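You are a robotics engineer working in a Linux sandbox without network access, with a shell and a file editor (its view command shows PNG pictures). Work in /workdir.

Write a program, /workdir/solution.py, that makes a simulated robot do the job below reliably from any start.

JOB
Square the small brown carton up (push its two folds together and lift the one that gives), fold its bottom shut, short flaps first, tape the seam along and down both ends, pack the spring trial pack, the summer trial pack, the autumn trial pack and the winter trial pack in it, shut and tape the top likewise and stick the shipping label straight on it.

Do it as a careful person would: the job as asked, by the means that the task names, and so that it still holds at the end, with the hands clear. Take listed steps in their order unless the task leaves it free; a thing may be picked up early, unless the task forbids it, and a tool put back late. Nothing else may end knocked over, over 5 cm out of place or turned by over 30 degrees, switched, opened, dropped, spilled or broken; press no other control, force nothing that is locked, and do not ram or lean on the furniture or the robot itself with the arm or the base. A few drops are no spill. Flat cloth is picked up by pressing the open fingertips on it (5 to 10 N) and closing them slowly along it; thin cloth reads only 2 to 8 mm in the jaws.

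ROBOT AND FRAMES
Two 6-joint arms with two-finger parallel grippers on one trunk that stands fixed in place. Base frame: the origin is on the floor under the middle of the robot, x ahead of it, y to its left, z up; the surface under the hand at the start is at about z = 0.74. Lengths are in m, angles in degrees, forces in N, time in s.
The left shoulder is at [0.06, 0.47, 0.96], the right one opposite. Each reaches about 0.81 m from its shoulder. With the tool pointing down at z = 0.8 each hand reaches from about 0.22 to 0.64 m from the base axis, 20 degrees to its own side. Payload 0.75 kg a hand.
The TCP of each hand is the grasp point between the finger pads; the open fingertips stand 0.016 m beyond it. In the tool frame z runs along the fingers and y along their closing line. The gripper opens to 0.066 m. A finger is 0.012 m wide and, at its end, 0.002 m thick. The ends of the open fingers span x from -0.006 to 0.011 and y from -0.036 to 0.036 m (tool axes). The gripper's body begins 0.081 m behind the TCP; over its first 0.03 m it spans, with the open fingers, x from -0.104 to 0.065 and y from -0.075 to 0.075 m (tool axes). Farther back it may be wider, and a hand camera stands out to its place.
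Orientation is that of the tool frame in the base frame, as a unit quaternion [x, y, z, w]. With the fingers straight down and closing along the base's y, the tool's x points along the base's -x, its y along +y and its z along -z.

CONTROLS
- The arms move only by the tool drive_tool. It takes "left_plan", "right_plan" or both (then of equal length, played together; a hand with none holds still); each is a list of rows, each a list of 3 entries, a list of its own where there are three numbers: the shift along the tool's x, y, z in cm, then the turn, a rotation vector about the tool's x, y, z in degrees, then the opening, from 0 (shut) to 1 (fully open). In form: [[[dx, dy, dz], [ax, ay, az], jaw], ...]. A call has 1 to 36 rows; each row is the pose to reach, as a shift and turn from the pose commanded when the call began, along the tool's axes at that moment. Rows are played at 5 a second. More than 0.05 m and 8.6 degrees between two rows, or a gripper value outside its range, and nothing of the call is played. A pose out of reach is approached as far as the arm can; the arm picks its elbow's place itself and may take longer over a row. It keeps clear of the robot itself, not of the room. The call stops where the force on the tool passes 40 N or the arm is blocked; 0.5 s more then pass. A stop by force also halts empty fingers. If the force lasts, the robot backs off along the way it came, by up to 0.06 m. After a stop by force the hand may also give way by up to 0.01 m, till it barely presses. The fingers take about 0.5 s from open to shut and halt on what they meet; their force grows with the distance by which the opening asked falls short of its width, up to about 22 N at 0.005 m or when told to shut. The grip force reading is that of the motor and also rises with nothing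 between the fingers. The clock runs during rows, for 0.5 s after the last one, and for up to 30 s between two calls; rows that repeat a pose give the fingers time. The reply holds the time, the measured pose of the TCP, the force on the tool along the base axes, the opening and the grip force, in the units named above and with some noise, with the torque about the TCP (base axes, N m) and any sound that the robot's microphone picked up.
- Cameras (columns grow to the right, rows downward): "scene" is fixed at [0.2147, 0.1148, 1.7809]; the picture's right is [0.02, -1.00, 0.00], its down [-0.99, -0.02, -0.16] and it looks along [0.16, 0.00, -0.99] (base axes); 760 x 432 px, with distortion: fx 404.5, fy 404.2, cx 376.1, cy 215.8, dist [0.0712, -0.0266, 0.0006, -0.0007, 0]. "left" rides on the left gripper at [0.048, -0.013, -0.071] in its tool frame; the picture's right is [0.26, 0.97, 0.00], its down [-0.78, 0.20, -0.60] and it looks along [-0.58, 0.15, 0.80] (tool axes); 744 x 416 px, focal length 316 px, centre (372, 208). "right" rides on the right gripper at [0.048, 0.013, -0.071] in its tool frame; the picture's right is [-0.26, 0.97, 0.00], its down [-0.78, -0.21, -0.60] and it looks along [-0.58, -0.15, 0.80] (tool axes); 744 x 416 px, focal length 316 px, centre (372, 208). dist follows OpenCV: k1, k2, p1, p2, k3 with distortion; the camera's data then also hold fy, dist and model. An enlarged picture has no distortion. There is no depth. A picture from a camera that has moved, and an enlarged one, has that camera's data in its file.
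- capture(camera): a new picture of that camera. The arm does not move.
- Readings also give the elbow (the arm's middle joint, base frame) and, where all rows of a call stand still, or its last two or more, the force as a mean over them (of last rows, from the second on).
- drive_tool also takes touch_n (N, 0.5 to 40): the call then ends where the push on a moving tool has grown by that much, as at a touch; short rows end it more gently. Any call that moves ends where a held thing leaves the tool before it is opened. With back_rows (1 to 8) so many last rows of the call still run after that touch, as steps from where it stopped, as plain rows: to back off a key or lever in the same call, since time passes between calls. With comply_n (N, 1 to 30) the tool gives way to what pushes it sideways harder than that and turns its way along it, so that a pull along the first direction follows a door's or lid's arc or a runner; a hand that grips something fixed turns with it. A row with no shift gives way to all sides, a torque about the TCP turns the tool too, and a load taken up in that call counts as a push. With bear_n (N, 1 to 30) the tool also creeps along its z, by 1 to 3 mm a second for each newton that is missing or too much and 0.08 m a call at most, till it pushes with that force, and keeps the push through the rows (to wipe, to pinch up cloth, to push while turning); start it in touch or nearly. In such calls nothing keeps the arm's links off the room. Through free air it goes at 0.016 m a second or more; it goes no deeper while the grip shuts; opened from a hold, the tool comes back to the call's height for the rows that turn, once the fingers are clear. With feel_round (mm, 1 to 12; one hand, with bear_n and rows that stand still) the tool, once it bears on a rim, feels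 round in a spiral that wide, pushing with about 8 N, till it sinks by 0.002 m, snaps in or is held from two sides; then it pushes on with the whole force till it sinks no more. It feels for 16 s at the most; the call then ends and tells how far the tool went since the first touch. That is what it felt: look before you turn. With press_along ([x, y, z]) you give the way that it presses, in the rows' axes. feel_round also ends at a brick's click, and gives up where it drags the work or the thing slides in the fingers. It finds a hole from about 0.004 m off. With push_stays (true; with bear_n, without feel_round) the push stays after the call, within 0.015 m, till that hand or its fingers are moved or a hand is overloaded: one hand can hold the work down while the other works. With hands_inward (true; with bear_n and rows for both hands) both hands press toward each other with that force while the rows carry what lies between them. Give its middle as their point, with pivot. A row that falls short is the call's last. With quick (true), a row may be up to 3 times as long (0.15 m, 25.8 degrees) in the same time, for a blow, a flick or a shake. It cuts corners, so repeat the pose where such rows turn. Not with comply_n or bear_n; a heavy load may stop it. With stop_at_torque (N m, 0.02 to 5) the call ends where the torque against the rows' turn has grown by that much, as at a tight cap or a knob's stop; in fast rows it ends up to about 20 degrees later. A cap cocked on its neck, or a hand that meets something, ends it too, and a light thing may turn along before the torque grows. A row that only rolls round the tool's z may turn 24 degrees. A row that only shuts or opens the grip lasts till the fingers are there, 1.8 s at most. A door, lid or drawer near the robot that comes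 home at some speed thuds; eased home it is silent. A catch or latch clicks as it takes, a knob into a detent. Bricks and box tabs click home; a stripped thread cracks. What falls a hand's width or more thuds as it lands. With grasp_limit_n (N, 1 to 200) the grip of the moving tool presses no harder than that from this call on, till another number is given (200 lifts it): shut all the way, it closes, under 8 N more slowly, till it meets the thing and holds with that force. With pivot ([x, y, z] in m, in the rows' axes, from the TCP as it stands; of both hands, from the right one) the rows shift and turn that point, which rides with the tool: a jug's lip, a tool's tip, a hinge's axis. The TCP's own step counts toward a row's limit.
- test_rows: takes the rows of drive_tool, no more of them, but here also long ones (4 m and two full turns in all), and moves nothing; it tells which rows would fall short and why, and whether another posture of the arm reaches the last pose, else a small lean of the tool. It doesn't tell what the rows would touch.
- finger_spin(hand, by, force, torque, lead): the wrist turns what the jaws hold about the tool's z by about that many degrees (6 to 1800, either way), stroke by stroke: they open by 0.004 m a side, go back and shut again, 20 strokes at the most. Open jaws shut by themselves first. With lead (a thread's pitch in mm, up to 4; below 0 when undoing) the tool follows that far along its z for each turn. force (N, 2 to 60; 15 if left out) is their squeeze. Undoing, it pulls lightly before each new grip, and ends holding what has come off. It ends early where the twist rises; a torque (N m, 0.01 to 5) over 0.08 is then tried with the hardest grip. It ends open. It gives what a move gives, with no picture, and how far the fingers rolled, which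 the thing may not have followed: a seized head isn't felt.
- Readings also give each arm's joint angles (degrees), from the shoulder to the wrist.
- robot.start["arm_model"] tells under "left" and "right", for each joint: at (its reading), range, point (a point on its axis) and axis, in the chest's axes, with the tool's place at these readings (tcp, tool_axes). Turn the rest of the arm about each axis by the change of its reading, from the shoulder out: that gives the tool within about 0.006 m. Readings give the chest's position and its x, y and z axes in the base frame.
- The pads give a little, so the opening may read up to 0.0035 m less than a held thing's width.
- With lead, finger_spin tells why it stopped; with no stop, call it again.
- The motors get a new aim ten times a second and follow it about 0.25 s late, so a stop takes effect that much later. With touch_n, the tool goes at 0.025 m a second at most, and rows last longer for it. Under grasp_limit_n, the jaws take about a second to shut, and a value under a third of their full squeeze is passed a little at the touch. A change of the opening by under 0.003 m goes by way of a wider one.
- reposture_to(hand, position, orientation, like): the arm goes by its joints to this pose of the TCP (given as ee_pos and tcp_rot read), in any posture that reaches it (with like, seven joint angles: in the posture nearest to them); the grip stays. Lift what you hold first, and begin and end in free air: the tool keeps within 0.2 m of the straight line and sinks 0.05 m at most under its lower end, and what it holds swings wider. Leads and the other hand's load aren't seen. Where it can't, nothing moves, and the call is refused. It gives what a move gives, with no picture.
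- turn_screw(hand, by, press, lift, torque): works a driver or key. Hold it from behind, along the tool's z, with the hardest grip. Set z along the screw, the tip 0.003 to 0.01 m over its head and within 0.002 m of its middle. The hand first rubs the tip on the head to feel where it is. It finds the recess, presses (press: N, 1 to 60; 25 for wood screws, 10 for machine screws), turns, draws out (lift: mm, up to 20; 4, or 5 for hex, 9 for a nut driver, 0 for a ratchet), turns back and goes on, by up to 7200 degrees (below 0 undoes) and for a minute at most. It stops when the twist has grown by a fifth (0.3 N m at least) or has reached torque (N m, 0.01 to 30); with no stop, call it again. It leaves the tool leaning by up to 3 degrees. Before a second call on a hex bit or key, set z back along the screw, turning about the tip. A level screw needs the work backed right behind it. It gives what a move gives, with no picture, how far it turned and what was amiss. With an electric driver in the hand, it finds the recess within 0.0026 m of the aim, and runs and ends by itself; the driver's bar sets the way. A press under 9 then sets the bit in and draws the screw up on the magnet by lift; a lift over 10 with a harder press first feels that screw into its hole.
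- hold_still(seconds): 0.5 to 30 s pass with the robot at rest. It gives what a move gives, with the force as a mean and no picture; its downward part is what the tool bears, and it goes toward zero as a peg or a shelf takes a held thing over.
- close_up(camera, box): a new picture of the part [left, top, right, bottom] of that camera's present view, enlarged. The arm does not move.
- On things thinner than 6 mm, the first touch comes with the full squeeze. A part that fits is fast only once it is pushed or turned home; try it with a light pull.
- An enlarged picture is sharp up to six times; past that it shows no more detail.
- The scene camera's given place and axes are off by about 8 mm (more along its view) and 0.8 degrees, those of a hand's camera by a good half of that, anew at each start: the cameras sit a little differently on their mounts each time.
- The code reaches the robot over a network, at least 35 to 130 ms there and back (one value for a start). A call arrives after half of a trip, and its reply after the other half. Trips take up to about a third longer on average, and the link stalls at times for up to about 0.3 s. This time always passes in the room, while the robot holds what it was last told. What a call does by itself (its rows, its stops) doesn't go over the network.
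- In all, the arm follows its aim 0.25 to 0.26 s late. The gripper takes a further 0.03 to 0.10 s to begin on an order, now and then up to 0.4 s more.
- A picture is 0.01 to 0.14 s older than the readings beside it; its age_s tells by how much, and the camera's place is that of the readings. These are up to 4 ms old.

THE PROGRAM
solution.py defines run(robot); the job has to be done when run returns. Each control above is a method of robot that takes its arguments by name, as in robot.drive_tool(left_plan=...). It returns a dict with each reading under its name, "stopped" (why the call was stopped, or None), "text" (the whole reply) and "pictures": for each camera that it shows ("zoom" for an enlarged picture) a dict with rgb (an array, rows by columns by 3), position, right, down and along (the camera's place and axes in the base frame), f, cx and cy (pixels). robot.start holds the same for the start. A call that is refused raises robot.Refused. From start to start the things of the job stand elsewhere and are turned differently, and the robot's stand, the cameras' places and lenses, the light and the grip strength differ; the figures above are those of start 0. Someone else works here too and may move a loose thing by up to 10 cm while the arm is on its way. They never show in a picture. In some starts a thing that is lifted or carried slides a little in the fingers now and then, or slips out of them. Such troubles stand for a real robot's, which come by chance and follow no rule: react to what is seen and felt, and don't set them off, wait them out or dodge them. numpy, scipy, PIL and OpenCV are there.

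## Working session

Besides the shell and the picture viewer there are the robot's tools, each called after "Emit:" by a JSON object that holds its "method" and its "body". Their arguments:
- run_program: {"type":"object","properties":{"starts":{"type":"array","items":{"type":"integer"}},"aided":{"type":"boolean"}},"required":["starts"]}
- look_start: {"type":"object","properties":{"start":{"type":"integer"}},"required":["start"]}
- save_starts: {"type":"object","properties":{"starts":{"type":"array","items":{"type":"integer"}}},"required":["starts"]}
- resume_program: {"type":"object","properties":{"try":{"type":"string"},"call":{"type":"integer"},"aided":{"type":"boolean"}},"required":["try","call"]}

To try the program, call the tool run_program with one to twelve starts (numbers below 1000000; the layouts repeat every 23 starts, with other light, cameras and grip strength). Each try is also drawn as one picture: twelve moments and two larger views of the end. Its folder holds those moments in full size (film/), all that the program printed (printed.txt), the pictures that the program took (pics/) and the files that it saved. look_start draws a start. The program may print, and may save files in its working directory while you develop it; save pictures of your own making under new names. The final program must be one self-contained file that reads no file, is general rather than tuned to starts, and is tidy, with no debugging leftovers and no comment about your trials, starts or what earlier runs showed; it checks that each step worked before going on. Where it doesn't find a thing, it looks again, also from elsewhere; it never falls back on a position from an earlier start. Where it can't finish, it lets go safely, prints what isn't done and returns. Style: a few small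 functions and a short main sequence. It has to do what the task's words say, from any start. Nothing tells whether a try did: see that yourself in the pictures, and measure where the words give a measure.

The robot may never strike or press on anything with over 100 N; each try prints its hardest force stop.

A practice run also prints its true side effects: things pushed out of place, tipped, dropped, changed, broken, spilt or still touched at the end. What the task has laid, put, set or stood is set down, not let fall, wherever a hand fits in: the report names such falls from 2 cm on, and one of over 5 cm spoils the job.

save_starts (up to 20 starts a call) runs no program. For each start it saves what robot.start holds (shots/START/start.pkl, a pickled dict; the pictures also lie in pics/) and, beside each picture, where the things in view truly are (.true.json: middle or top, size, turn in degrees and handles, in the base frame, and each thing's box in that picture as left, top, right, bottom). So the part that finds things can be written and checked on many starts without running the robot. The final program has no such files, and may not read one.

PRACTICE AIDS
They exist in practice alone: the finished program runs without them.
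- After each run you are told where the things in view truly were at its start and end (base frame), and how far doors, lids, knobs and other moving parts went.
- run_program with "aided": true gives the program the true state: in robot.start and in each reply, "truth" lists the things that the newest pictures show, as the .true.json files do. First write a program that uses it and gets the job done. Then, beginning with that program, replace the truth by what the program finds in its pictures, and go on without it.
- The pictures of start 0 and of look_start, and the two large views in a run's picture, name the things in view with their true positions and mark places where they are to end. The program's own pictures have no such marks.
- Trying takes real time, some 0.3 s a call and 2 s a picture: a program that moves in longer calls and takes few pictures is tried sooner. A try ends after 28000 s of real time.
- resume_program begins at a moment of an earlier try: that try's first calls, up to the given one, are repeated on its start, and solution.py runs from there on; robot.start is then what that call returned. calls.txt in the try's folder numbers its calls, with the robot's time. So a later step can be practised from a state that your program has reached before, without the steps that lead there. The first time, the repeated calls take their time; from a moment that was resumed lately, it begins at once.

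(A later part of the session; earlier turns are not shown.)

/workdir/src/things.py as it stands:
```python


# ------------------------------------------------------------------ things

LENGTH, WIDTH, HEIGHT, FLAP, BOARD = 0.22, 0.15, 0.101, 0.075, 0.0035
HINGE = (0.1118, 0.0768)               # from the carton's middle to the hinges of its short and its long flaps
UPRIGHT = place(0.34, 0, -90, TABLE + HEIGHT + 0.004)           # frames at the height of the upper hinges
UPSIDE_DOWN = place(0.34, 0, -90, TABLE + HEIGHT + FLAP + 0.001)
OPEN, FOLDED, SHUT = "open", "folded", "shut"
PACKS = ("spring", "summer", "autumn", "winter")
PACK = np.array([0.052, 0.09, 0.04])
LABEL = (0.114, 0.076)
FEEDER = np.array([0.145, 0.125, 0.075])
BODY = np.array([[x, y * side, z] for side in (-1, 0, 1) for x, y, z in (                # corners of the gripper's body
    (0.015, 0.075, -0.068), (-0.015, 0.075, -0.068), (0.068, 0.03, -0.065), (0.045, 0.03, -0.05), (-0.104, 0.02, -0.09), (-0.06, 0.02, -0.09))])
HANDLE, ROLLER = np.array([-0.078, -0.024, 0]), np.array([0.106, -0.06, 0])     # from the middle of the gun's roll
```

```bash
cd /workdir; ls; wc -l src/*.py; cat b.sh; cat src/core.py
```

```text
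__pycache__
b.sh
bx.sh
d.sh
l.sh
pics
runs
shots
solution.py
src
start0
tmp
   82 src/aided.py
  190 src/core.py
  161 src/dev.py
   78 src/dev0.py
  763 src/job.py
  114 src/rig.py
   16 src/things.py
 1404 total
#!/bin/bash
# build solution.py for an experiment: b.sh 'job(robot,...)'
cd /workdir; rm -f tmp/counter; cat src/core.py src/things.py src/rig.py $(ls src/eye.py 2>/dev/null) src/job.py src/dev.py src/aided.py > solution.py; printf "def run(robot):\n    $1\n" >> solution.py; python3 -m py_compile solution.py && date
import re

import cv2
import numpy as np
from scipy.optimize import least_squares
from scipy.spatial.transform import Rotation

SIDES = ("left", "right")
TABLE = 0.74
TIP = 0.016                      # fingertips beyond the TCP
JAW = 0.066                      # widest opening
LIMITS = np.array([[-175, 175], [-104, 70], [2, 178], [-175, 175], [-105, 126], [-175, 175]], float)
UPPER, CRANK, FORE, HAND = 0.3059, 11.23, 0.3, 0.2
X, Y, Z = np.eye(3)
STIFF = np.radians([68, 320, 300, 120, 200, 1000])       # of the joints, in N m per degree
EASY = np.array([0, 0, 90, 0, 60, 0.0])


class Failed(Exception):
    """A step of the job cannot be done."""


class Stopped(Failed):
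    """A move has ended early."""


class Slipped(Failed):
    """What a hand carried has left it."""


# ---------------------------------------------------------------- geometry

def unit(v):
    v = np.asarray(v, float)
    return v / np.linalg.norm(v)


def wrap(a, period=360.0):
    return (a + period / 2) % period - period / 2


def sind(a):
    return np.sin(np.radians(a))


def cosd(a):
    return np.cos(np.radians(a))


def heading(v):
    return float(np.degrees(np.arctan2(v[1], v[0])))


def shift(*p):
    T = np.eye(4)
    T[:3, 3] = p[0] if len(p) == 1 else p
    return T


def turn(axis, angle, about=(0, 0, 0)):
    T = np.eye(4)
    T[:3, :3] = cv2.Rodrigues(unit(axis) * np.radians(angle))[0]
    T[:3, 3] = np.asarray(about, float) - T[:3, :3] @ about
    return T


def rotvec(T):
    return Rotation.from_matrix(T[:3, :3]).as_rotvec(degrees=True)


def twist(v):
    """Pose from a shift (m) and a rotation vector (degrees)."""
    T = shift(v[:3])
    T[:3, :3] = cv2.Rodrigues(np.radians(np.asarray(v[3:6], float)))[0]
    return T


def inv(T):
    return np.linalg.inv(T)


def apply(T, points):
    return np.asarray(points, float) @ T[:3, :3].T + T[:3, 3]


def tool(p, z, x=None, y=None):
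    """Pose at p with its z axis along z and its x (or y) axis as near as may be to the one given."""
    z = unit(z)
    y = unit(np.cross(z, x)) if y is None else unit(np.cross(z, np.cross(y, z)))
    T = shift(p)
    T[:3, :3] = np.column_stack([np.cross(y, z), y, z])
    return T


def tip(p, z, x=None, y=None):
    """Like tool, but p is where the fingertips are."""
    return tool(p, z, x, y) @ shift(0, 0, -TIP)


def place(x, y, yaw=0.0, z=TABLE):
    return shift(x, y, z) @ turn(Z, yaw)


def lifted(T, height):
    return shift(0, 0, height) @ T


def close(A, B, distance, angle):
    return np.linalg.norm(A[:2, 3] - B[:2, 3]) < distance and abs(wrap(heading(A[:3, 0]) - heading(B[:3, 0]))) < angle


# -------------------------------------------------------------- kinematics

def mirror(side):
    return 1.0 if side == "right" else -1.0


def shoulder(side):
    return np.array([0.06, -0.47 * mirror(side), 0.96])


def links(side, q):
    """Frames of the elbow, the wrist and the TCP for joint angles q."""
    s = mirror(side)
    elbow = shift(shoulder(side)) @ turn(Z, s * q[0]) @ turn(Y, q[1]) @ shift(UPPER * sind(CRANK), 0, UPPER * cosd(CRANK))
    wrist = elbow @ turn(Y, q[2] - 90) @ shift(FORE, 0, 0) @ turn(X, s * q[3]) @ turn(Y, q[4])
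    return elbow, wrist, wrist @ turn(X, s * q[5]) @ shift(HAND, 0, 0) @ turn(Y, 90)


def joints(side, T, near):
    """Joint angles for the pose T that continue from the angles near; None if it is too far away."""
    s = mirror(side)
    w = T[:3, 3] - HAND * T[:3, 2] - shoulder(side)
    d = np.linalg.norm(w)
    if not 0.05 < d < UPPER + FORE - 0.002:
        return None
    yaw = heading(w)
    lean = heading([w[2], np.hypot(w[0], w[1])]) - np.degrees(np.arccos((UPPER**2 + d * d - FORE**2) / (2 * UPPER * d)))
    pitch = lean + 90 - np.degrees(np.arccos((UPPER**2 + FORE**2 - d * d) / (2 * UPPER * FORE)))
    M = turn(Y, -pitch) @ turn(Z, -yaw) @ T @ turn(Y, -90)
    a, b, c = heading([-M[2, 0], M[1, 0]]), np.degrees(np.arccos(np.clip(M[0, 0], -1, 1))), heading([M[0, 2], M[0, 1]])
    options = [np.array([s * yaw, lean - CRANK, pitch + 90 - lean + CRANK,
                         near[3] + wrap(s * a + k - near[3]), -b if k else b, near[5] + wrap(s * c + k - near[5])])
               for k in (0, 180)]
    return min(options, key=lambda q: np.abs(q - near).sum())


def posture(side, T, flipped=False):
    """Joint angles for the pose T with the wrist bent the usual way, or the other way."""
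    q = joints(side, T, np.zeros(6))
    if q is not None and (q[4] < 0) != flipped:
        q[3:] = wrap(q[3] + 180), -q[4], wrap(q[5] + 180)
    return q


def margin(q):
    """Degrees to the nearest joint limit."""
    return -99.0 if q is None else float(min((q - LIMITS[:, 0]).min(), (LIMITS[:, 1] - q).min()))


def give(side, q, force):
    """How far the aim has to lie beyond the TCP for the soft arm to exert this force."""
    p = links(side, q)[2][:3, 3]
    J = np.column_stack([links(side, q + d)[2][:3, 3] - p for d in 0.01 * np.eye(6)]) / 0.01
    return J @ (np.degrees(J).T @ force / STIFF)


def between(A, B, step, angle, count=None):
    """Poses from A (left out) to B: a straight line, the fingers swinging the shortest way while they roll."""
    axis = np.cross(A[:3, 2], B[:3, 2])
    swing = heading([A[:3, 2] @ B[:3, 2], np.linalg.norm(axis)])
    axis = axis if swing > 1e-6 else X
    roll = heading((turn(axis, swing) @ A)[:3, :3].T @ B[:3, 0])
    n = count or int(max(1, np.ceil(np.linalg.norm(B[:3, 3] - A[:3, 3]) / step), np.ceil(np.hypot(swing, roll) / angle)))
    poses = []
    for t in np.arange(1, n + 1) / n:
        T = turn(axis, swing * t) @ A @ turn(Z, roll * t)
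        T[:3, 3] = A[:3, 3] + t * (B[:3, 3] - A[:3, 3])
        poses.append(T)
    return poses


def follow(side, poses, q):
    """The least margin to the joint limits along the poses, and the joint angles at their end."""
    worst = 99.0
    for T in poses:
        p = joints(side, T, q)
        worst = min(worst, margin(p))
        q = q if p is None else p
    return worst, q
```

```bash
cd /workdir; cat src/things.py; cat src/rig.py
```

```text
# ------------------------------------------------------------------ things

LENGTH, WIDTH, HEIGHT, FLAP, BOARD = 0.22, 0.15, 0.101, 0.075, 0.0035
HINGE = (0.1118, 0.0768)               # from the carton's middle to the hinges of its short and its long flaps
UPRIGHT = place(0.34, 0, -90, TABLE + HEIGHT + 0.004)           # frames at the height of the upper hinges
UPSIDE_DOWN = place(0.34, 0, -90, TABLE + HEIGHT + FLAP + 0.001)
OPEN, FOLDED, SHUT = "open", "folded", "shut"
PACKS = ("spring", "summer", "autumn", "winter")
PACK = np.array([0.052, 0.09, 0.04])
LABEL = (0.114, 0.076)
FEEDER = np.array([0.145, 0.125, 0.075])
BODY = np.array([[x, y * side, z] for side in (-1, 0, 1) for x, y, z in (                # corners of the gripper's body
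    (0.015, 0.075, -0.068), (-0.015, 0.075, -0.068), (0.068, 0.03, -0.065), (0.045, 0.03, -0.05), (-0.104, 0.02, -0.09), (-0.06, 0.02, -0.09))])
HANDLE, ROLLER = np.array([-0.078, -0.024, 0]), np.array([0.106, -0.06, 0])     # from the middle of the gun's roll


# ------------------------------------------------------------------ motion

class Rig:
    """The robot, moved by poses in the base frame."""
    load = None

    def __init__(self, robot):
        self.robot = robot
        self.last = robot.start
        self.load = None
        self.aim = {s: self.pose(s) for s in SIDES}
        self.jaw = {s: float(np.clip(round(self.width(s) / JAW, 1), 0, 1)) for s in SIDES}

    def pose(self, side):
        T = shift(self.last[side + "_ee_pos"])
        T[:3, :3] = Rotation.from_quat(self.last[side + "_tcp_rot"]).as_matrix()
        return T

    def angles(self, side):
        return np.delete(np.array(self.last[side + "_joint angles"], float), 2)

    def width(self, side):
        return self.last[side + "_gripper_width"]

    def force(self, side):
        return np.array(self.last[side + "_ft_force"])

    def legs(self, side, ways, step, angle):
        """Rows (pose, opening) for each of the ways; a way is a pose, an opening, both, or None to wait."""
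        A, jaw, q, legs = self.aim[side], self.jaw[side], self.angles(side), []
        for way in ways:
            B, jaw = way if isinstance(way, tuple) else (A, jaw) if way is None else (A, way) if np.isscalar(way) else (way, jaw)
            poses = between(A, B, step, angle)
            worst, q = follow(side, poses, q)
            if worst < 0:
                self.warn(side, worst, B, q)
            legs.append((A, B, len(poses), jaw))
            A = B
        return legs

    def warn(self, *a):
        pass

    def move(self, left=None, right=None, step=0.03, angle=7.0, **options):
        """Take one or both hands through their ways, in step with each other. Returns False if stopped early."""
        plans = {s: w if isinstance(w, list) else [w] for s, w in zip(SIDES, (left, right)) if w is not None}
        count = max(len(w) for w in plans.values())
        legs = {s: self.legs(s, w + [None] * (count - len(w)), step, angle) for s, w in plans.items()}
        rows = {s: [] for s in plans}
        for k in range(count):
            n = max(legs[s][k][2] for s in plans)
            for s in plans:
                A, B, _, jaw = legs[s][k]
                rows[s] += [(T, jaw) for T in between(A, B, step, angle, n)]
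        total = len(next(iter(rows.values())))
        size = int(np.ceil(total / np.ceil(total / 36)))
        return all(self.play({s: r[k:k + size] for s, r in rows.items()}, options) for k in range(0, total, size))

    def go(self, side, *ways, **options):
        return self.move(**{side: list(ways)}, **options)

    def glide(self, jaw=None, rate=8.0, **goals):
        """Go through free air to a goal (pose, joint angles) for one or both hands, turning all joints evenly."""
        starts = {s: joints(s, self.aim[s], self.angles(s)) for s in goals}
        starts = {s: self.angles(s) if q is None else q for s, q in starts.items()}
        if any(margin(q) < 0 for _, q in goals.values()):
            raise Failed("a pose is out of reach")
        count = int(1 + max(np.abs(q - starts[s]).max() / rate for s, (_, q) in goals.items()))
        paths = {s: [links(s, starts[s] + (q - starts[s]) * k / count)[2] for k in range(1, count)] + [T] for s, (T, q) in goals.items()}
        self.move(**{s: [(T, self.jaw[s] if jaw is None else jaw) for T in path] for s, path in paths.items()}, step=0.045, angle=8.3)

    def fly(self, left=None, right=None, jaw=None):
        self.glide(jaw, **{s: (T, posture(s, T)) for s, T in zip(SIDES, (left, right)) if T is not None})

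    def play(self, rows, options):
        plans = {}
        for s, r in rows.items():
            steps = [(inv(self.aim[s]) @ T, jaw) for T, jaw in r]
            plans[s + "_plan"] = [[(100 * D[:3, 3]).tolist(), rotvec(D).tolist(), float(jaw)] for D, jaw in steps]
        self.last = self.robot.drive_tool(**plans, **options)
        text, why = self.last["text"], self.last["stopped"]
        stopped, before = "out of reach" in text or why, dict(self.aim)
        for s, r in rows.items():
            self.aim[s], self.jaw[s] = self.reached(s, r) if stopped else r[-1]
        if stopped and "row's line" not in text:
            self.aim.update({s: self.pose(s) for s in (SIDES if why else rows)})
        if why and "held thing left" in why:
            if self.load and "(%s hand" % self.load[0] in why:
                load, self.load = self.load[1], None
                raise Slipped(load + " has slipped out of the fingers")
            done = int(re.search(r"row (\d+)", why).group(1))
            return self.move(**{s: rows[s][done - 1:] or rows[s][-1:] if s in rows else before[s] for s in SIDES}, **options)
        if stopped and not options.get("touch_n"):
            raise Stopped(why or "a pose is out of reach")
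        return not stopped

    def reached(self, side, rows):
        """The point of the rows' path nearest to where the tool stopped."""
        now, A, near = self.pose(side), self.aim[side], []
        for B, jaw in rows:
            near += [(T, jaw) for T in [A] + between(A, B, 0.001, 0.5)]
            A = B
        return min(near, key=lambda r: np.linalg.norm(r[0][:3, 3] - now[:3, 3]) + 0.002 * np.linalg.norm(rotvec(inv(r[0]) @ now)))

    def look(self, camera):
        return self.robot.capture(camera=camera)["pictures"][camera]

    def repose(self, side, T, q):
        """Go to a pose by the joints, ending in the posture nearest to the joint angles q."""
        self.last = self.robot.reposture_to(hand=side, position=T[:3, 3].tolist(), like=np.insert(q, 2, 0).tolist(),
                                            orientation=Rotation.from_matrix(T[:3, :3]).as_quat().tolist())
        self.aim[side] = T
```

```bash
cd /workdir; sed -n 1,420p src/job.py
```

```text
# ------------------------------------------------------------ shared moves

PARK = {"left": (0.27, 0.43, 1.02), "right": (0.27, -0.43, 1.02)}
OPENING = (0.385, -0.06, -90, 0.11)    # x, y, heading and least distance from the table's edge: for the flat carton,
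FOLDING = (0.34, 0.005, -86, 0.07)     # for work on its flaps
TAPING = (0.38, -0.113, -42, 0.11)     # and along its seam


def site(eye, x, y, yaw, room):
    return place(max(x, eye.edge + room), y, yaw)


def finger(p, toward, lean, roll=0.0):
    """Fingertips at p, pointing down and leaning toward a heading; at no roll the hand's camera is underneath."""
    return shift(p) @ turn(Z, toward) @ turn(Y, 180 - lean) @ turn(Z, roll) @ shift(0, 0, -TIP)


def inward(side):
    """Heading, in the carton's frame, from a hand's own end of the carton to its middle."""
    return 90 + 90 * mirror(side)


def both(rig, pose, *ways, **options):
    """Move both hands alike; pose(side, *way) gives a hand's pose and opening for each of the ways."""
    rig.move(**{s: [pose(s, *way) for way in ways] for s in SIDES}, **options)


def feel(rig, side, way, force=6):
    """Move until something is touched; False if nothing is."""
    return not rig.go(side, shift(way) @ rig.aim[side], step=0.004, touch_n=force)


def bear(rig, force, tries=6, **ways):
    """Push on with one or both hands, each along its own way, until they read this force; returns what was added to the aims."""
    start = dict(rig.aim)
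    for _ in range(tries):
        missing = {s: min(10, force + rig.force(s) @ way) for s, way in ways.items()}
        if max(map(abs, missing.values())) < 2.5:
            break
        rig.move(**{s: pushing(rig, s, rig.aim[s], missing[s] * way) for s, way in ways.items()}, step=0.006)
    return {s: shift(rig.aim[s][:3, 3] - start[s][:3, 3]) for s in ways}


def pushing(rig, side, T, force):
    """Where to aim for a hand that is held at T to exert this force."""
    return shift(give(side, rig.angles(side), force)) @ T


def settle(rig, side, T, tolerance=0.002):
    """Bring the measured pose to T by aiming off; returns that offset, which also holds for poses nearby."""
    for _ in range(4):
        error = T[:3, 3] - rig.pose(side)[:3, 3]
        twisted = rotvec(T @ inv(rig.pose(side)))
        if np.linalg.norm(error) < tolerance and np.linalg.norm(twisted) < 2.5:
            break
        A = twist([0, 0, 0, *(0.7 * twisted)]) @ rig.aim[side]
        A[:3, 3] = rig.aim[side][:3, 3] + 0.9 * error
        rig.go(side, A)
    return rig.aim[side] @ inv(T)


def park(rig, *sides):
    rig.fly(**{s: finger(PARK[s], 0, 10) for s in sides or SIDES}, jaw=1.0)


def let_go(rig):
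    """Ease the fingers open, draw both hands back and park them."""
    rig.load = None
    back = {s: rig.pose(s) @ shift(0, 0, -0.05) for s in SIDES}
    for ways in ({s: (rig.pose(s), min(1.0, rig.width(s) / JAW + 0.25)) for s in SIDES}, back,
                 {s: lifted(T, max(0.0, 1.03 - T[2, 3])) for s, T in back.items()}):
        try:
            rig.move(**ways, step=0.012)
        except Stopped:
            continue
    park(rig)


def persist(rig, eye, step, *arguments, tries=3):
    """Do a step; where it goes wrong, let go and start it afresh from what is then seen."""
    for left in reversed(range(tries)):
        try:
            return step(rig, eye, *arguments)
        except Failed as trouble:
            print("%s: %s" % (step.__name__.replace("_", " "), trouble))
            let_go(rig)
            if not left:
                raise


def approach(rig, find, T, above, jaw=1.0):
    """Bring both hands to above(side, T) and look again, following the thing if it has been moved."""
    for _ in range(4):
        rig.fly(**{s: above(s, T) for s in SIDES}, jaw=jaw)
        T, before = find(T), T
        if close(T, before, 0.015, 6):
            return T
    raise Failed("the carton does not stay where it was seen")


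# ------------------------------------------------------------------- packs

def outline(P, size, n=5):
    """Points all over the footprint of a thing."""
    grid = np.linspace(-0.5, 0.5, n)
    return apply(P, [[a * size[0], b * size[1], 0] for a in grid for b in grid])


def gap(P, size, points):
    """Least distance from the points to a block that stands at P."""
    p = apply(inv(P), points) - [0, 0, size[2] / 2]
    return np.linalg.norm(np.maximum(np.abs(p) - np.array(size) / 2, 0), axis=1).min()


def strain(T, others=()):
    """How hard a pose is for the left arm: zero in the middle of its range and well clear of other things."""
    q, body = posture("left", T), apply(T, BODY)
    room = min([body[:, 2].min() - TABLE] + [gap(P, size, body) for P, size in others])
    if margin(q) < 2 or room < 0.004:
        return np.inf
    return max(0, 45 - q[2]) + max(0, 25 - margin(q)) + max(0, 20 - q[4]) + 0.03 * abs(q[5]) + max(0, 30 - 1500 * room)


def easiest(P, grips, others=()):
    """Of grips (cost, pose in the pack's frame), the pose that suits the arm best, and what it costs in all."""
    best = None, np.inf
    for cost, grip in sorted(grips, key=lambda g: g[0]):
        if cost < best[1]:
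            cost += max(strain(P @ grip, others), strain(lifted(P @ grip @ shift(0, 0, -0.075), 0.05)))
            best = (grip, cost) if cost < best[1] else best
    return best


def any_grips(size):
    return [(0.4 * abs(lean) + 1.5 * abs(tilt) + 300 * abs(off),
             turn(Z, way) @ shift(off, 0, size[2] - 0.004) @ turn(X, tilt) @ turn(Y, 180 - lean))
            for way in (90, -90) for lean in range(-49, 50, 7) for tilt in (0, -6, 6, -11, 11, -16, 16) for off in (0, -0.022, 0.022)]


def packing_grips(size):
    """Upright and off the pack's middle, so that the gripper's body fits between the carton's short flaps."""
    return [(0, turn(Z, way) @ shift(0.022, 0, size[2]) @ turn(Y, 180)) for way in (90, -90)]


def obstacles(eye, name):
    return [eye.pack(n) for n in PACKS if n != name and not eye.packed(n)] + [(lifted(eye.label(), -FEEDER[2]) @ shift(0.014, 0, 0), FEEDER)]


def take_pack(rig, eye, name, grips, others):
    """Lift a pack with the left hand; returns its size and the grip."""
    def over(P, back):
        return P @ grip @ shift(0, 0, -back)

    P, size = eye.pack(name)
    for _ in range(4):
        grip = easiest(P, grips(size), others)[0]
        if grip is None:
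            raise Failed("the %s pack is out of reach" % name)
        rig.fly(lifted(over(P, 0.075), 0.05), jaw=1.0)
        rig.go("left", over(P, 0.075))
        P, before = eye.pack_by_hand(name, P, size), P
        if close(P, before, 0.025, 15):
            break
        rig.go("left", lifted(rig.aim["left"], 0.05))
    settle(rig, "left", over(P, 0.04))
    if feel(rig, "left", 0.04 * over(P, 0)[:3, 2], 14):
        raise Failed("a finger has come down on the %s pack" % name)
    rig.go("left", 0.0)
    if abs(rig.width("left") - size[0]) > 0.008:
        raise Failed("the %s pack is not between the fingers" % name)
    rig.load = "left", "the %s pack" % name
    rig.go("left", lifted(over(P, 0), 0.03), lifted(over(P, 0.06), 0.07), step=0.015)
    return size, grip


def free_spot(eye, others, size, grip):
    """A place on the left of the table with room for the fingers, from where the pack can be packed."""
    points = np.vstack([outline(P, s) for P, s in others])

    def room(P):
        x, y, _ = outline(P, size, 2).T
        return min(gap(P, size + [0.035, 0, 0], points), x.min() - eye.edge, 0.485 - y.max(), y.min() - 0.185)

    def worth(P):
        return 2000 * min(room(P), 0.025) - strain(P @ grip, others) - easiest(P, packing_grips(size), others)[1]

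    spots = [place(x, y, yaw) for x in np.arange(0.27, 0.6, 0.02) for y in np.arange(0.22, 0.46, 0.02) for yaw in range(-180, 180, 30)]
    return max(sorted(spots, key=room)[-300:], key=worth)


def set_aside(rig, eye, name):
    """Move a pack that lies where the carton needs room, or that cannot be packed from where it lies."""
    (P, size), others = eye.pack(name), obstacles(eye, name)
    if outline(P, size, 2)[:, 1].min() > 0.18 and easiest(P, packing_grips(size), others)[1] < 45:
        return
    size, grip = take_pack(rig, eye, name, any_grips, others)
    grip = tool(grip[:3, 3], grip[:3, 2] * [0, 1, 1], y=X * np.sign(grip[0, 1]))
    T = free_spot(eye, others, size, grip) @ grip
    rig.fly(lifted(T, 0.12))
    rig.go("left", lifted(T, 0.02), step=0.02)
    settle(rig, "left", lifted(T, 0.02), 0.004)
    feel(rig, "left", -0.03 * Z)
    rig.load = None
    rig.go("left", 1.0)
    rig.go("left", lifted(rig.aim["left"], 0.1), step=0.025)
    park(rig, "left")


def spread_flap(rig, eye):
    """Bend the far long flap outward, while the other hand holds the near one, so that the gripper fits in."""
    def at(side, B, out, z, jaw=0.4):
        return B @ finger([0, -mirror(side) * (HINGE[1] + out), z], inward(side), 25 if side == "right" else 38, 180), jaw

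    if eye.box(UPRIGHT, OPEN)[1]["far"] < -12:
        return
    B = approach(rig, lambda B: eye.box(B, OPEN)[0], eye.box(UPRIGHT, OPEN)[0], lambda s, B: at(s, B, 0, 0.14)[0])
    for far, near, step in (([(0, 0.09, 1), (0, 0.048, 1)], [(0, 0.09, 1), (0, 0.028, 1)], 0.015),
                            ([(0.012, 0.047), (0.042, 0.038), (0.066, 0.022), (0.066, 0.022)], [(0.012, 0.028), (0.038, 0.028), (0.045, 0.028)], 0.008),
                            ([(0.042, 0.038), (0.022, 0.046), (0.022, 0.12, 0.8)], [(0.02, 0.028), (0, 0.03), (0, 0.12, 0.8)], 0.012)):
        rig.move([at("left", B, *w) for w in far], [at("right", B, *w) for w in near], step=step)
    park(rig)
    if eye.box(B, OPEN)[1]["far"] > -12:
        raise Failed("the long flap has not stayed open")


def pack(rig, eye, name, piles):
    """Set a pack on the lower of the two piles (their heights) at the carton's ends."""
    end = min(piles, key=piles.get)
    if eye.packed(name):
        piles[end] += PACK[2]
        return
    B = eye.box(UPRIGHT, OPEN)[0]
    size, _ = take_pack(rig, eye, name, packing_grips, obstacles(eye, name))
    low = 0.004 - HEIGHT + piles[end] + size[2]

    def at(u, z):
        v, lean = np.interp(z, [-0.047, 0.013], [0.002, 0.014]), np.interp(z, [0.06, 0.14], [0, 14])
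        return B @ shift(0, v, z) @ turn([0.5, -1, 0], lean) @ turn(Z, 90 + 90 * end) @ shift(0.022 - u, 0, 0) @ turn(Y, 180)

    rig.go("left", lifted(rig.aim["left"], 0.09), step=0.025)
    rig.fly(at(0.035, 0.15))
    off = settle(rig, "left", at(0.035, 0.135), 0.003)
    rig.go("left", off @ at(0.035, low + 0.09), off @ at(0.035, low + 0.055), step=0.018)
    rig.go("left", off @ at(0.058, low + 0.048), off @ at(0.058, low + 0.02), off @ at(0.058, low), None, step=0.01)
    rig.load = None
    rig.go("left", 1.0)
    rig.go("left", off @ at(0.056, low + 0.03), off @ at(0.04, low + 0.06), off @ at(0.04, 0.14), step=0.02)
    park(rig, "left")
    if not eye.packed(name):
        raise Failed("the %s pack is not in the carton" % name)
    piles[end] += size[2]


# --------------------------------------------------- squaring the carton up

def drag_flat(rig, eye):
    """Press on the flat carton with both hands and slide it to where it is opened."""
    goal = site(eye, *OPENING)
    for _ in range(5):
        C = eye.flat()
        if close(C, goal, 0.025, 7):
            return C
        by = np.clip(wrap(heading(goal[:3, 0]) - heading(C[:3, 0])), -52, 52)

        def at(side, C, t, z):
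            a, b = apply(C, [0.075, 0, 0.012]), apply(goal, [0.075, 0, 0.012])
            toward = 90 * mirror(side) + by * (t - 0.5)
            return finger(a + t * (b - a) + [-0.1 * cosd(toward), -0.1 * sind(toward), z], 50 * mirror(side), 25)

        C = approach(rig, eye.flat, C, lambda s, C: at(s, C, 0, 0.1), 0.0)
        both(rig, at, (C, 0, 0.008))
        off = bear(rig, 15, left=-Z, right=-Z)
        both(rig, lambda s, t: off[s] @ at(s, C, t, 0.008), *[(t,) for t in np.linspace(0, 1, 7)], (1,), step=0.012)
        both(rig, at, (C, 1, 0.1))
        park(rig)
    raise Failed("the flat carton has not followed the hands")


def fingertip(rig, side):
    """Where the outer fingertip of a hand at a fold is read to be."""
    return apply(rig.pose(side), [0, -mirror(side) * rig.width(side) / 2, TIP])


def table_level(rig, *sides):
    """Touch the table; returns the height above it that is then read for the fingertips."""
    bear(rig, 12, **{s: -Z for s in sides})
    level = {s: fingertip(rig, s)[2] - TABLE for s in sides}
    if max(level.values()) > 0.009:
        raise Failed("the table is not under the fingers")
    return level


def hover(rig, pose, heights):
    """Bring the fingertips to pose(side, height) within a millimetre; returns the heights to aim at for that."""
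    aims = {s: z - 0.004 for s, z in heights.items()}
    rig.move(**{s: [pose(s, z + 0.016), pose(s, z)] for s, z in aims.items()}, step=0.008)
    for _ in range(5):
        errors = {s: TABLE + z - fingertip(rig, s)[2] for s, z in heights.items()}
        if abs(errors["left"]) < 0.0007 and abs(errors["right"]) < 0.002:
            break
        aims = {s: z + np.clip(errors[s], -0.004, 0.004) for s, z in aims.items()}
        rig.move(**{s: pose(s, z) for s, z in aims.items()})
    return aims


def push_folds(rig, eye):
    """Push the two folds together and lift the right one, which gives; the carton then stays a little open."""
    def pad(C, out, z, lean=30, rolled=0.0, jaw=1.0):
        """The left hand's outer finger at the left fold; rolling takes the other finger out of the wall's way."""
        T = finger([-LENGTH / 2 - out - 0.005 * rolled, 0, z], -20 * min(rolled, 2 - rolled), lean, -90 + 80 * min(rolled, 1))
        return C @ T @ shift(0, -jaw * JAW / 2, 0), jaw

    def lift(C, out, z, angle=0):
        p = [LENGTH / 2 + WIDTH * cosd(angle) + out, 0, WIDTH * sind(angle) - 0.0003 * angle + z]
        return C @ finger(p, 180, np.interp(angle, [28, 50], [8, 25]), 90), 0.0

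    def beside(side, C, out, z):
        return (pad if side == "left" else lift)(C, out, z)

    def squeeze(*ways):
        """Each way is the angle, the force and the left hand's attitude; returns how far apart the folds then are."""
        plans = {"left": [], "right": []}
        for angle, force, *attitude in ways:
            D = C @ shift(WIDTH / 2 * (1 - cosd(min(angle, 42))), 0, 0)
            down = 0.2 * force + (5 if attitude else 0)
            for s, (T, jaw), F in (("left", pad(D, 0, aims["left"], *attitude), force * C[:3, 0] - down * Z),
                                   ("right", lift(D, 0, aims["right"], angle), -force * C[:3, 0])):
                plans[s].append((pushing(rig, s, off[s] @ T, F), jaw))
        rig.move(**plans, step=0.007, angle=6)
        return np.linalg.norm(fingertip(rig, "left") - fingertip(rig, "right"))

    C = approach(rig, eye.flat, drag_flat(rig, eye), lambda s, C: beside(s, C, 0.024, 0.1)[0], 0.0)
    both(rig, beside, (C, 0.024, 0.008))
    level = table_level(rig, *SIDES); log(level)
    for height in (0.003, 0.002, 0.004):                  # the fold gives only if it is pushed between its two layers
        aims = hover(rig, lambda s, z: beside(s, C, 0.012, z), {"left": level["left"] + height, "right": level["right"] + 0.0045})
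        off = {s: np.eye(4) for s in SIDES}
        if squeeze((0, 3), (0, 14)) < LENGTH + WIDTH - 0.028:
            raise Failed("a finger has slipped over its fold")
        off = bear(rig, 19, 2, left=C[:3, 0] - 0.2 * Z, right=-C[:3, 0]); log("h", fingertip(rig, "left")[2] - TABLE - level["left"], *[off[s][:3, 3] for s in SIDES]); eye.note(0)
        if (rig.force("right") - rig.force("left")) @ C[:3, 0] < 24:
            raise Failed("a finger has slipped over its fold")
        flat = np.linalg.norm(fingertip(rig, "left") - fingertip(rig, "right"))
        now = squeeze((10, 14), (21, 14)); log("span", flat, flat - now); eye.note(21)
        if now < flat - 0.002:
            break
        squeeze((10, 10), (0, 4), (0, -8))
    else:
        raise Failed("the fold has not given")
    squeeze((20, 10), *[(20, 10, 30 - 7 * t, t) for t in np.linspace(0.2, 1, 5)]); eye.note(20.1)
    squeeze(*[(20, 10, 23, 1, jaw) for jaw in (0.8, 0.6, 0.4, 0.2, 0)]); eye.note(20.2)
    for angle, lean, force in ((32, 23, 10), (44, 25, 10), (56, 31, 9), (66, 36, 8), (76, 38, 7)):
        squeeze((angle, force, lean, 1, 0)); eye.note(angle)
    squeeze((58, 2, 36, 1, 0), (42, -1, 33, 1, 0))
    C = C @ shift(0.019, 0, 0)
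    rig.move([pad(C, out, z, 30, 1, 0) for out, z in ((0.01, 0.005), (0.03, 0.02), (0.04, 0.11))],
             [lift(C, *way) for way in ((0.008, 0, 28), (0.035, 0.006, 22), (0.035, 0.09, 22))], step=0.015)
    park(rig)


def overbend(rig, eye, C, start):
    """Raise the right fold between the open fingers and, bearing down on it, swing the carton well past square."""
    def block(C, out, z):
        return C @ finger([-LENGTH / 2 - out, 0, z], 0, 40, -90), 0.0

    def astride(C, angle, drop, out=0.0):
        steep = max(angle, 60)
        u = LENGTH / 2 + WIDTH * cosd(angle) - min(drop, 0.027) * cosd(steep) / sind(steep)
        return C @ finger([u + out, 0, max(0.025, WIDTH * sind(angle) - drop)], 180, 30, 90) @ shift(0, JAW / 2, 0)

    def beside(side, C, z):
        return block(C, 0.022, z) if side == "left" else (astride(C, start, 0.038 - z, 0.035), 1.0)

    def swing(force, *ways):
        rig.go("right", *[pushing(rig, "right", off @ astride(C, *way), -force * C[:3, 0]) for way in ways], step=0.008)

    C, off = approach(rig, lambda C: eye.tube(C)[0], C, lambda s, C: beside(s, C, 0.1)[0]), np.eye(4)
    both(rig, beside, (C, 0.008))
    level = table_level(rig, "left")["left"]
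    rig.go("left", pushing(rig, "left", block(C, 0, level)[0], 5 * C[:3, 0] - 5 * Z), step=0.008)
    swing(7, *[(angle, 0.017) for angle in (start, 35, 48, 60) if angle >= start])
    for _ in range(8):
        u, _, z = apply(inv(C), fingertip(rig, "right")) - apply(inv(C), fingertip(rig, "left"))
        angle = heading([u - LENGTH, z]); eye.note(round(angle))
        if angle > 79:
            break
        off = shift((rig.aim["right"][:3, 3] - astride(C, angle, 0.017)[:3, 3]) * [1, 1, 0])
        swing(0, (min(angle + 12, 88), 0.017))
    else:
        raise Failed("the walls do not come upright")
    swing(0, (88, 0.03))
    off = bear(rig, 19, right=-Z)["right"] @ off; eye.note(90)
    rig.go("left", block(C, 0.04, 0.015), block(C, 0.11, 0.11), step=0.015); eye.note(91)
    for angle in (104, 120, 135):
        swing(0, (angle - 8, 0.03), (angle, 0.03)); eye.note(angle)
        off = bear(rig, 18, 1, right=-Z)["right"] @ off
    off = np.eye(4)
    swing(0, (120, 0.027), (100, 0.02, 0.005), (80, 0.01, 0.015), (80, -0.05, 0.03))
    park(rig)


def square_up(rig, eye):
    if eye.tube()[1] < 9:
        push_folds(rig, eye)
    C, angle = eye.tube()
    if 9 <= angle < 65:
        overbend(rig, eye, C, angle)
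    if eye.tube(C)[1] < 65:
        raise Failed("the carton has sprung back")


def stand_on_end(rig, eye):
    """Take the squared carton by its two near short flaps and stand it up with these flaps on top."""
    def middle(C=None):
        C, angle = eye.tube(C)
        return C @ shift(0.085 * cosd(angle), 0, 0.076)

    def grip(side, M, back=0.0, jaw=0.0):
```

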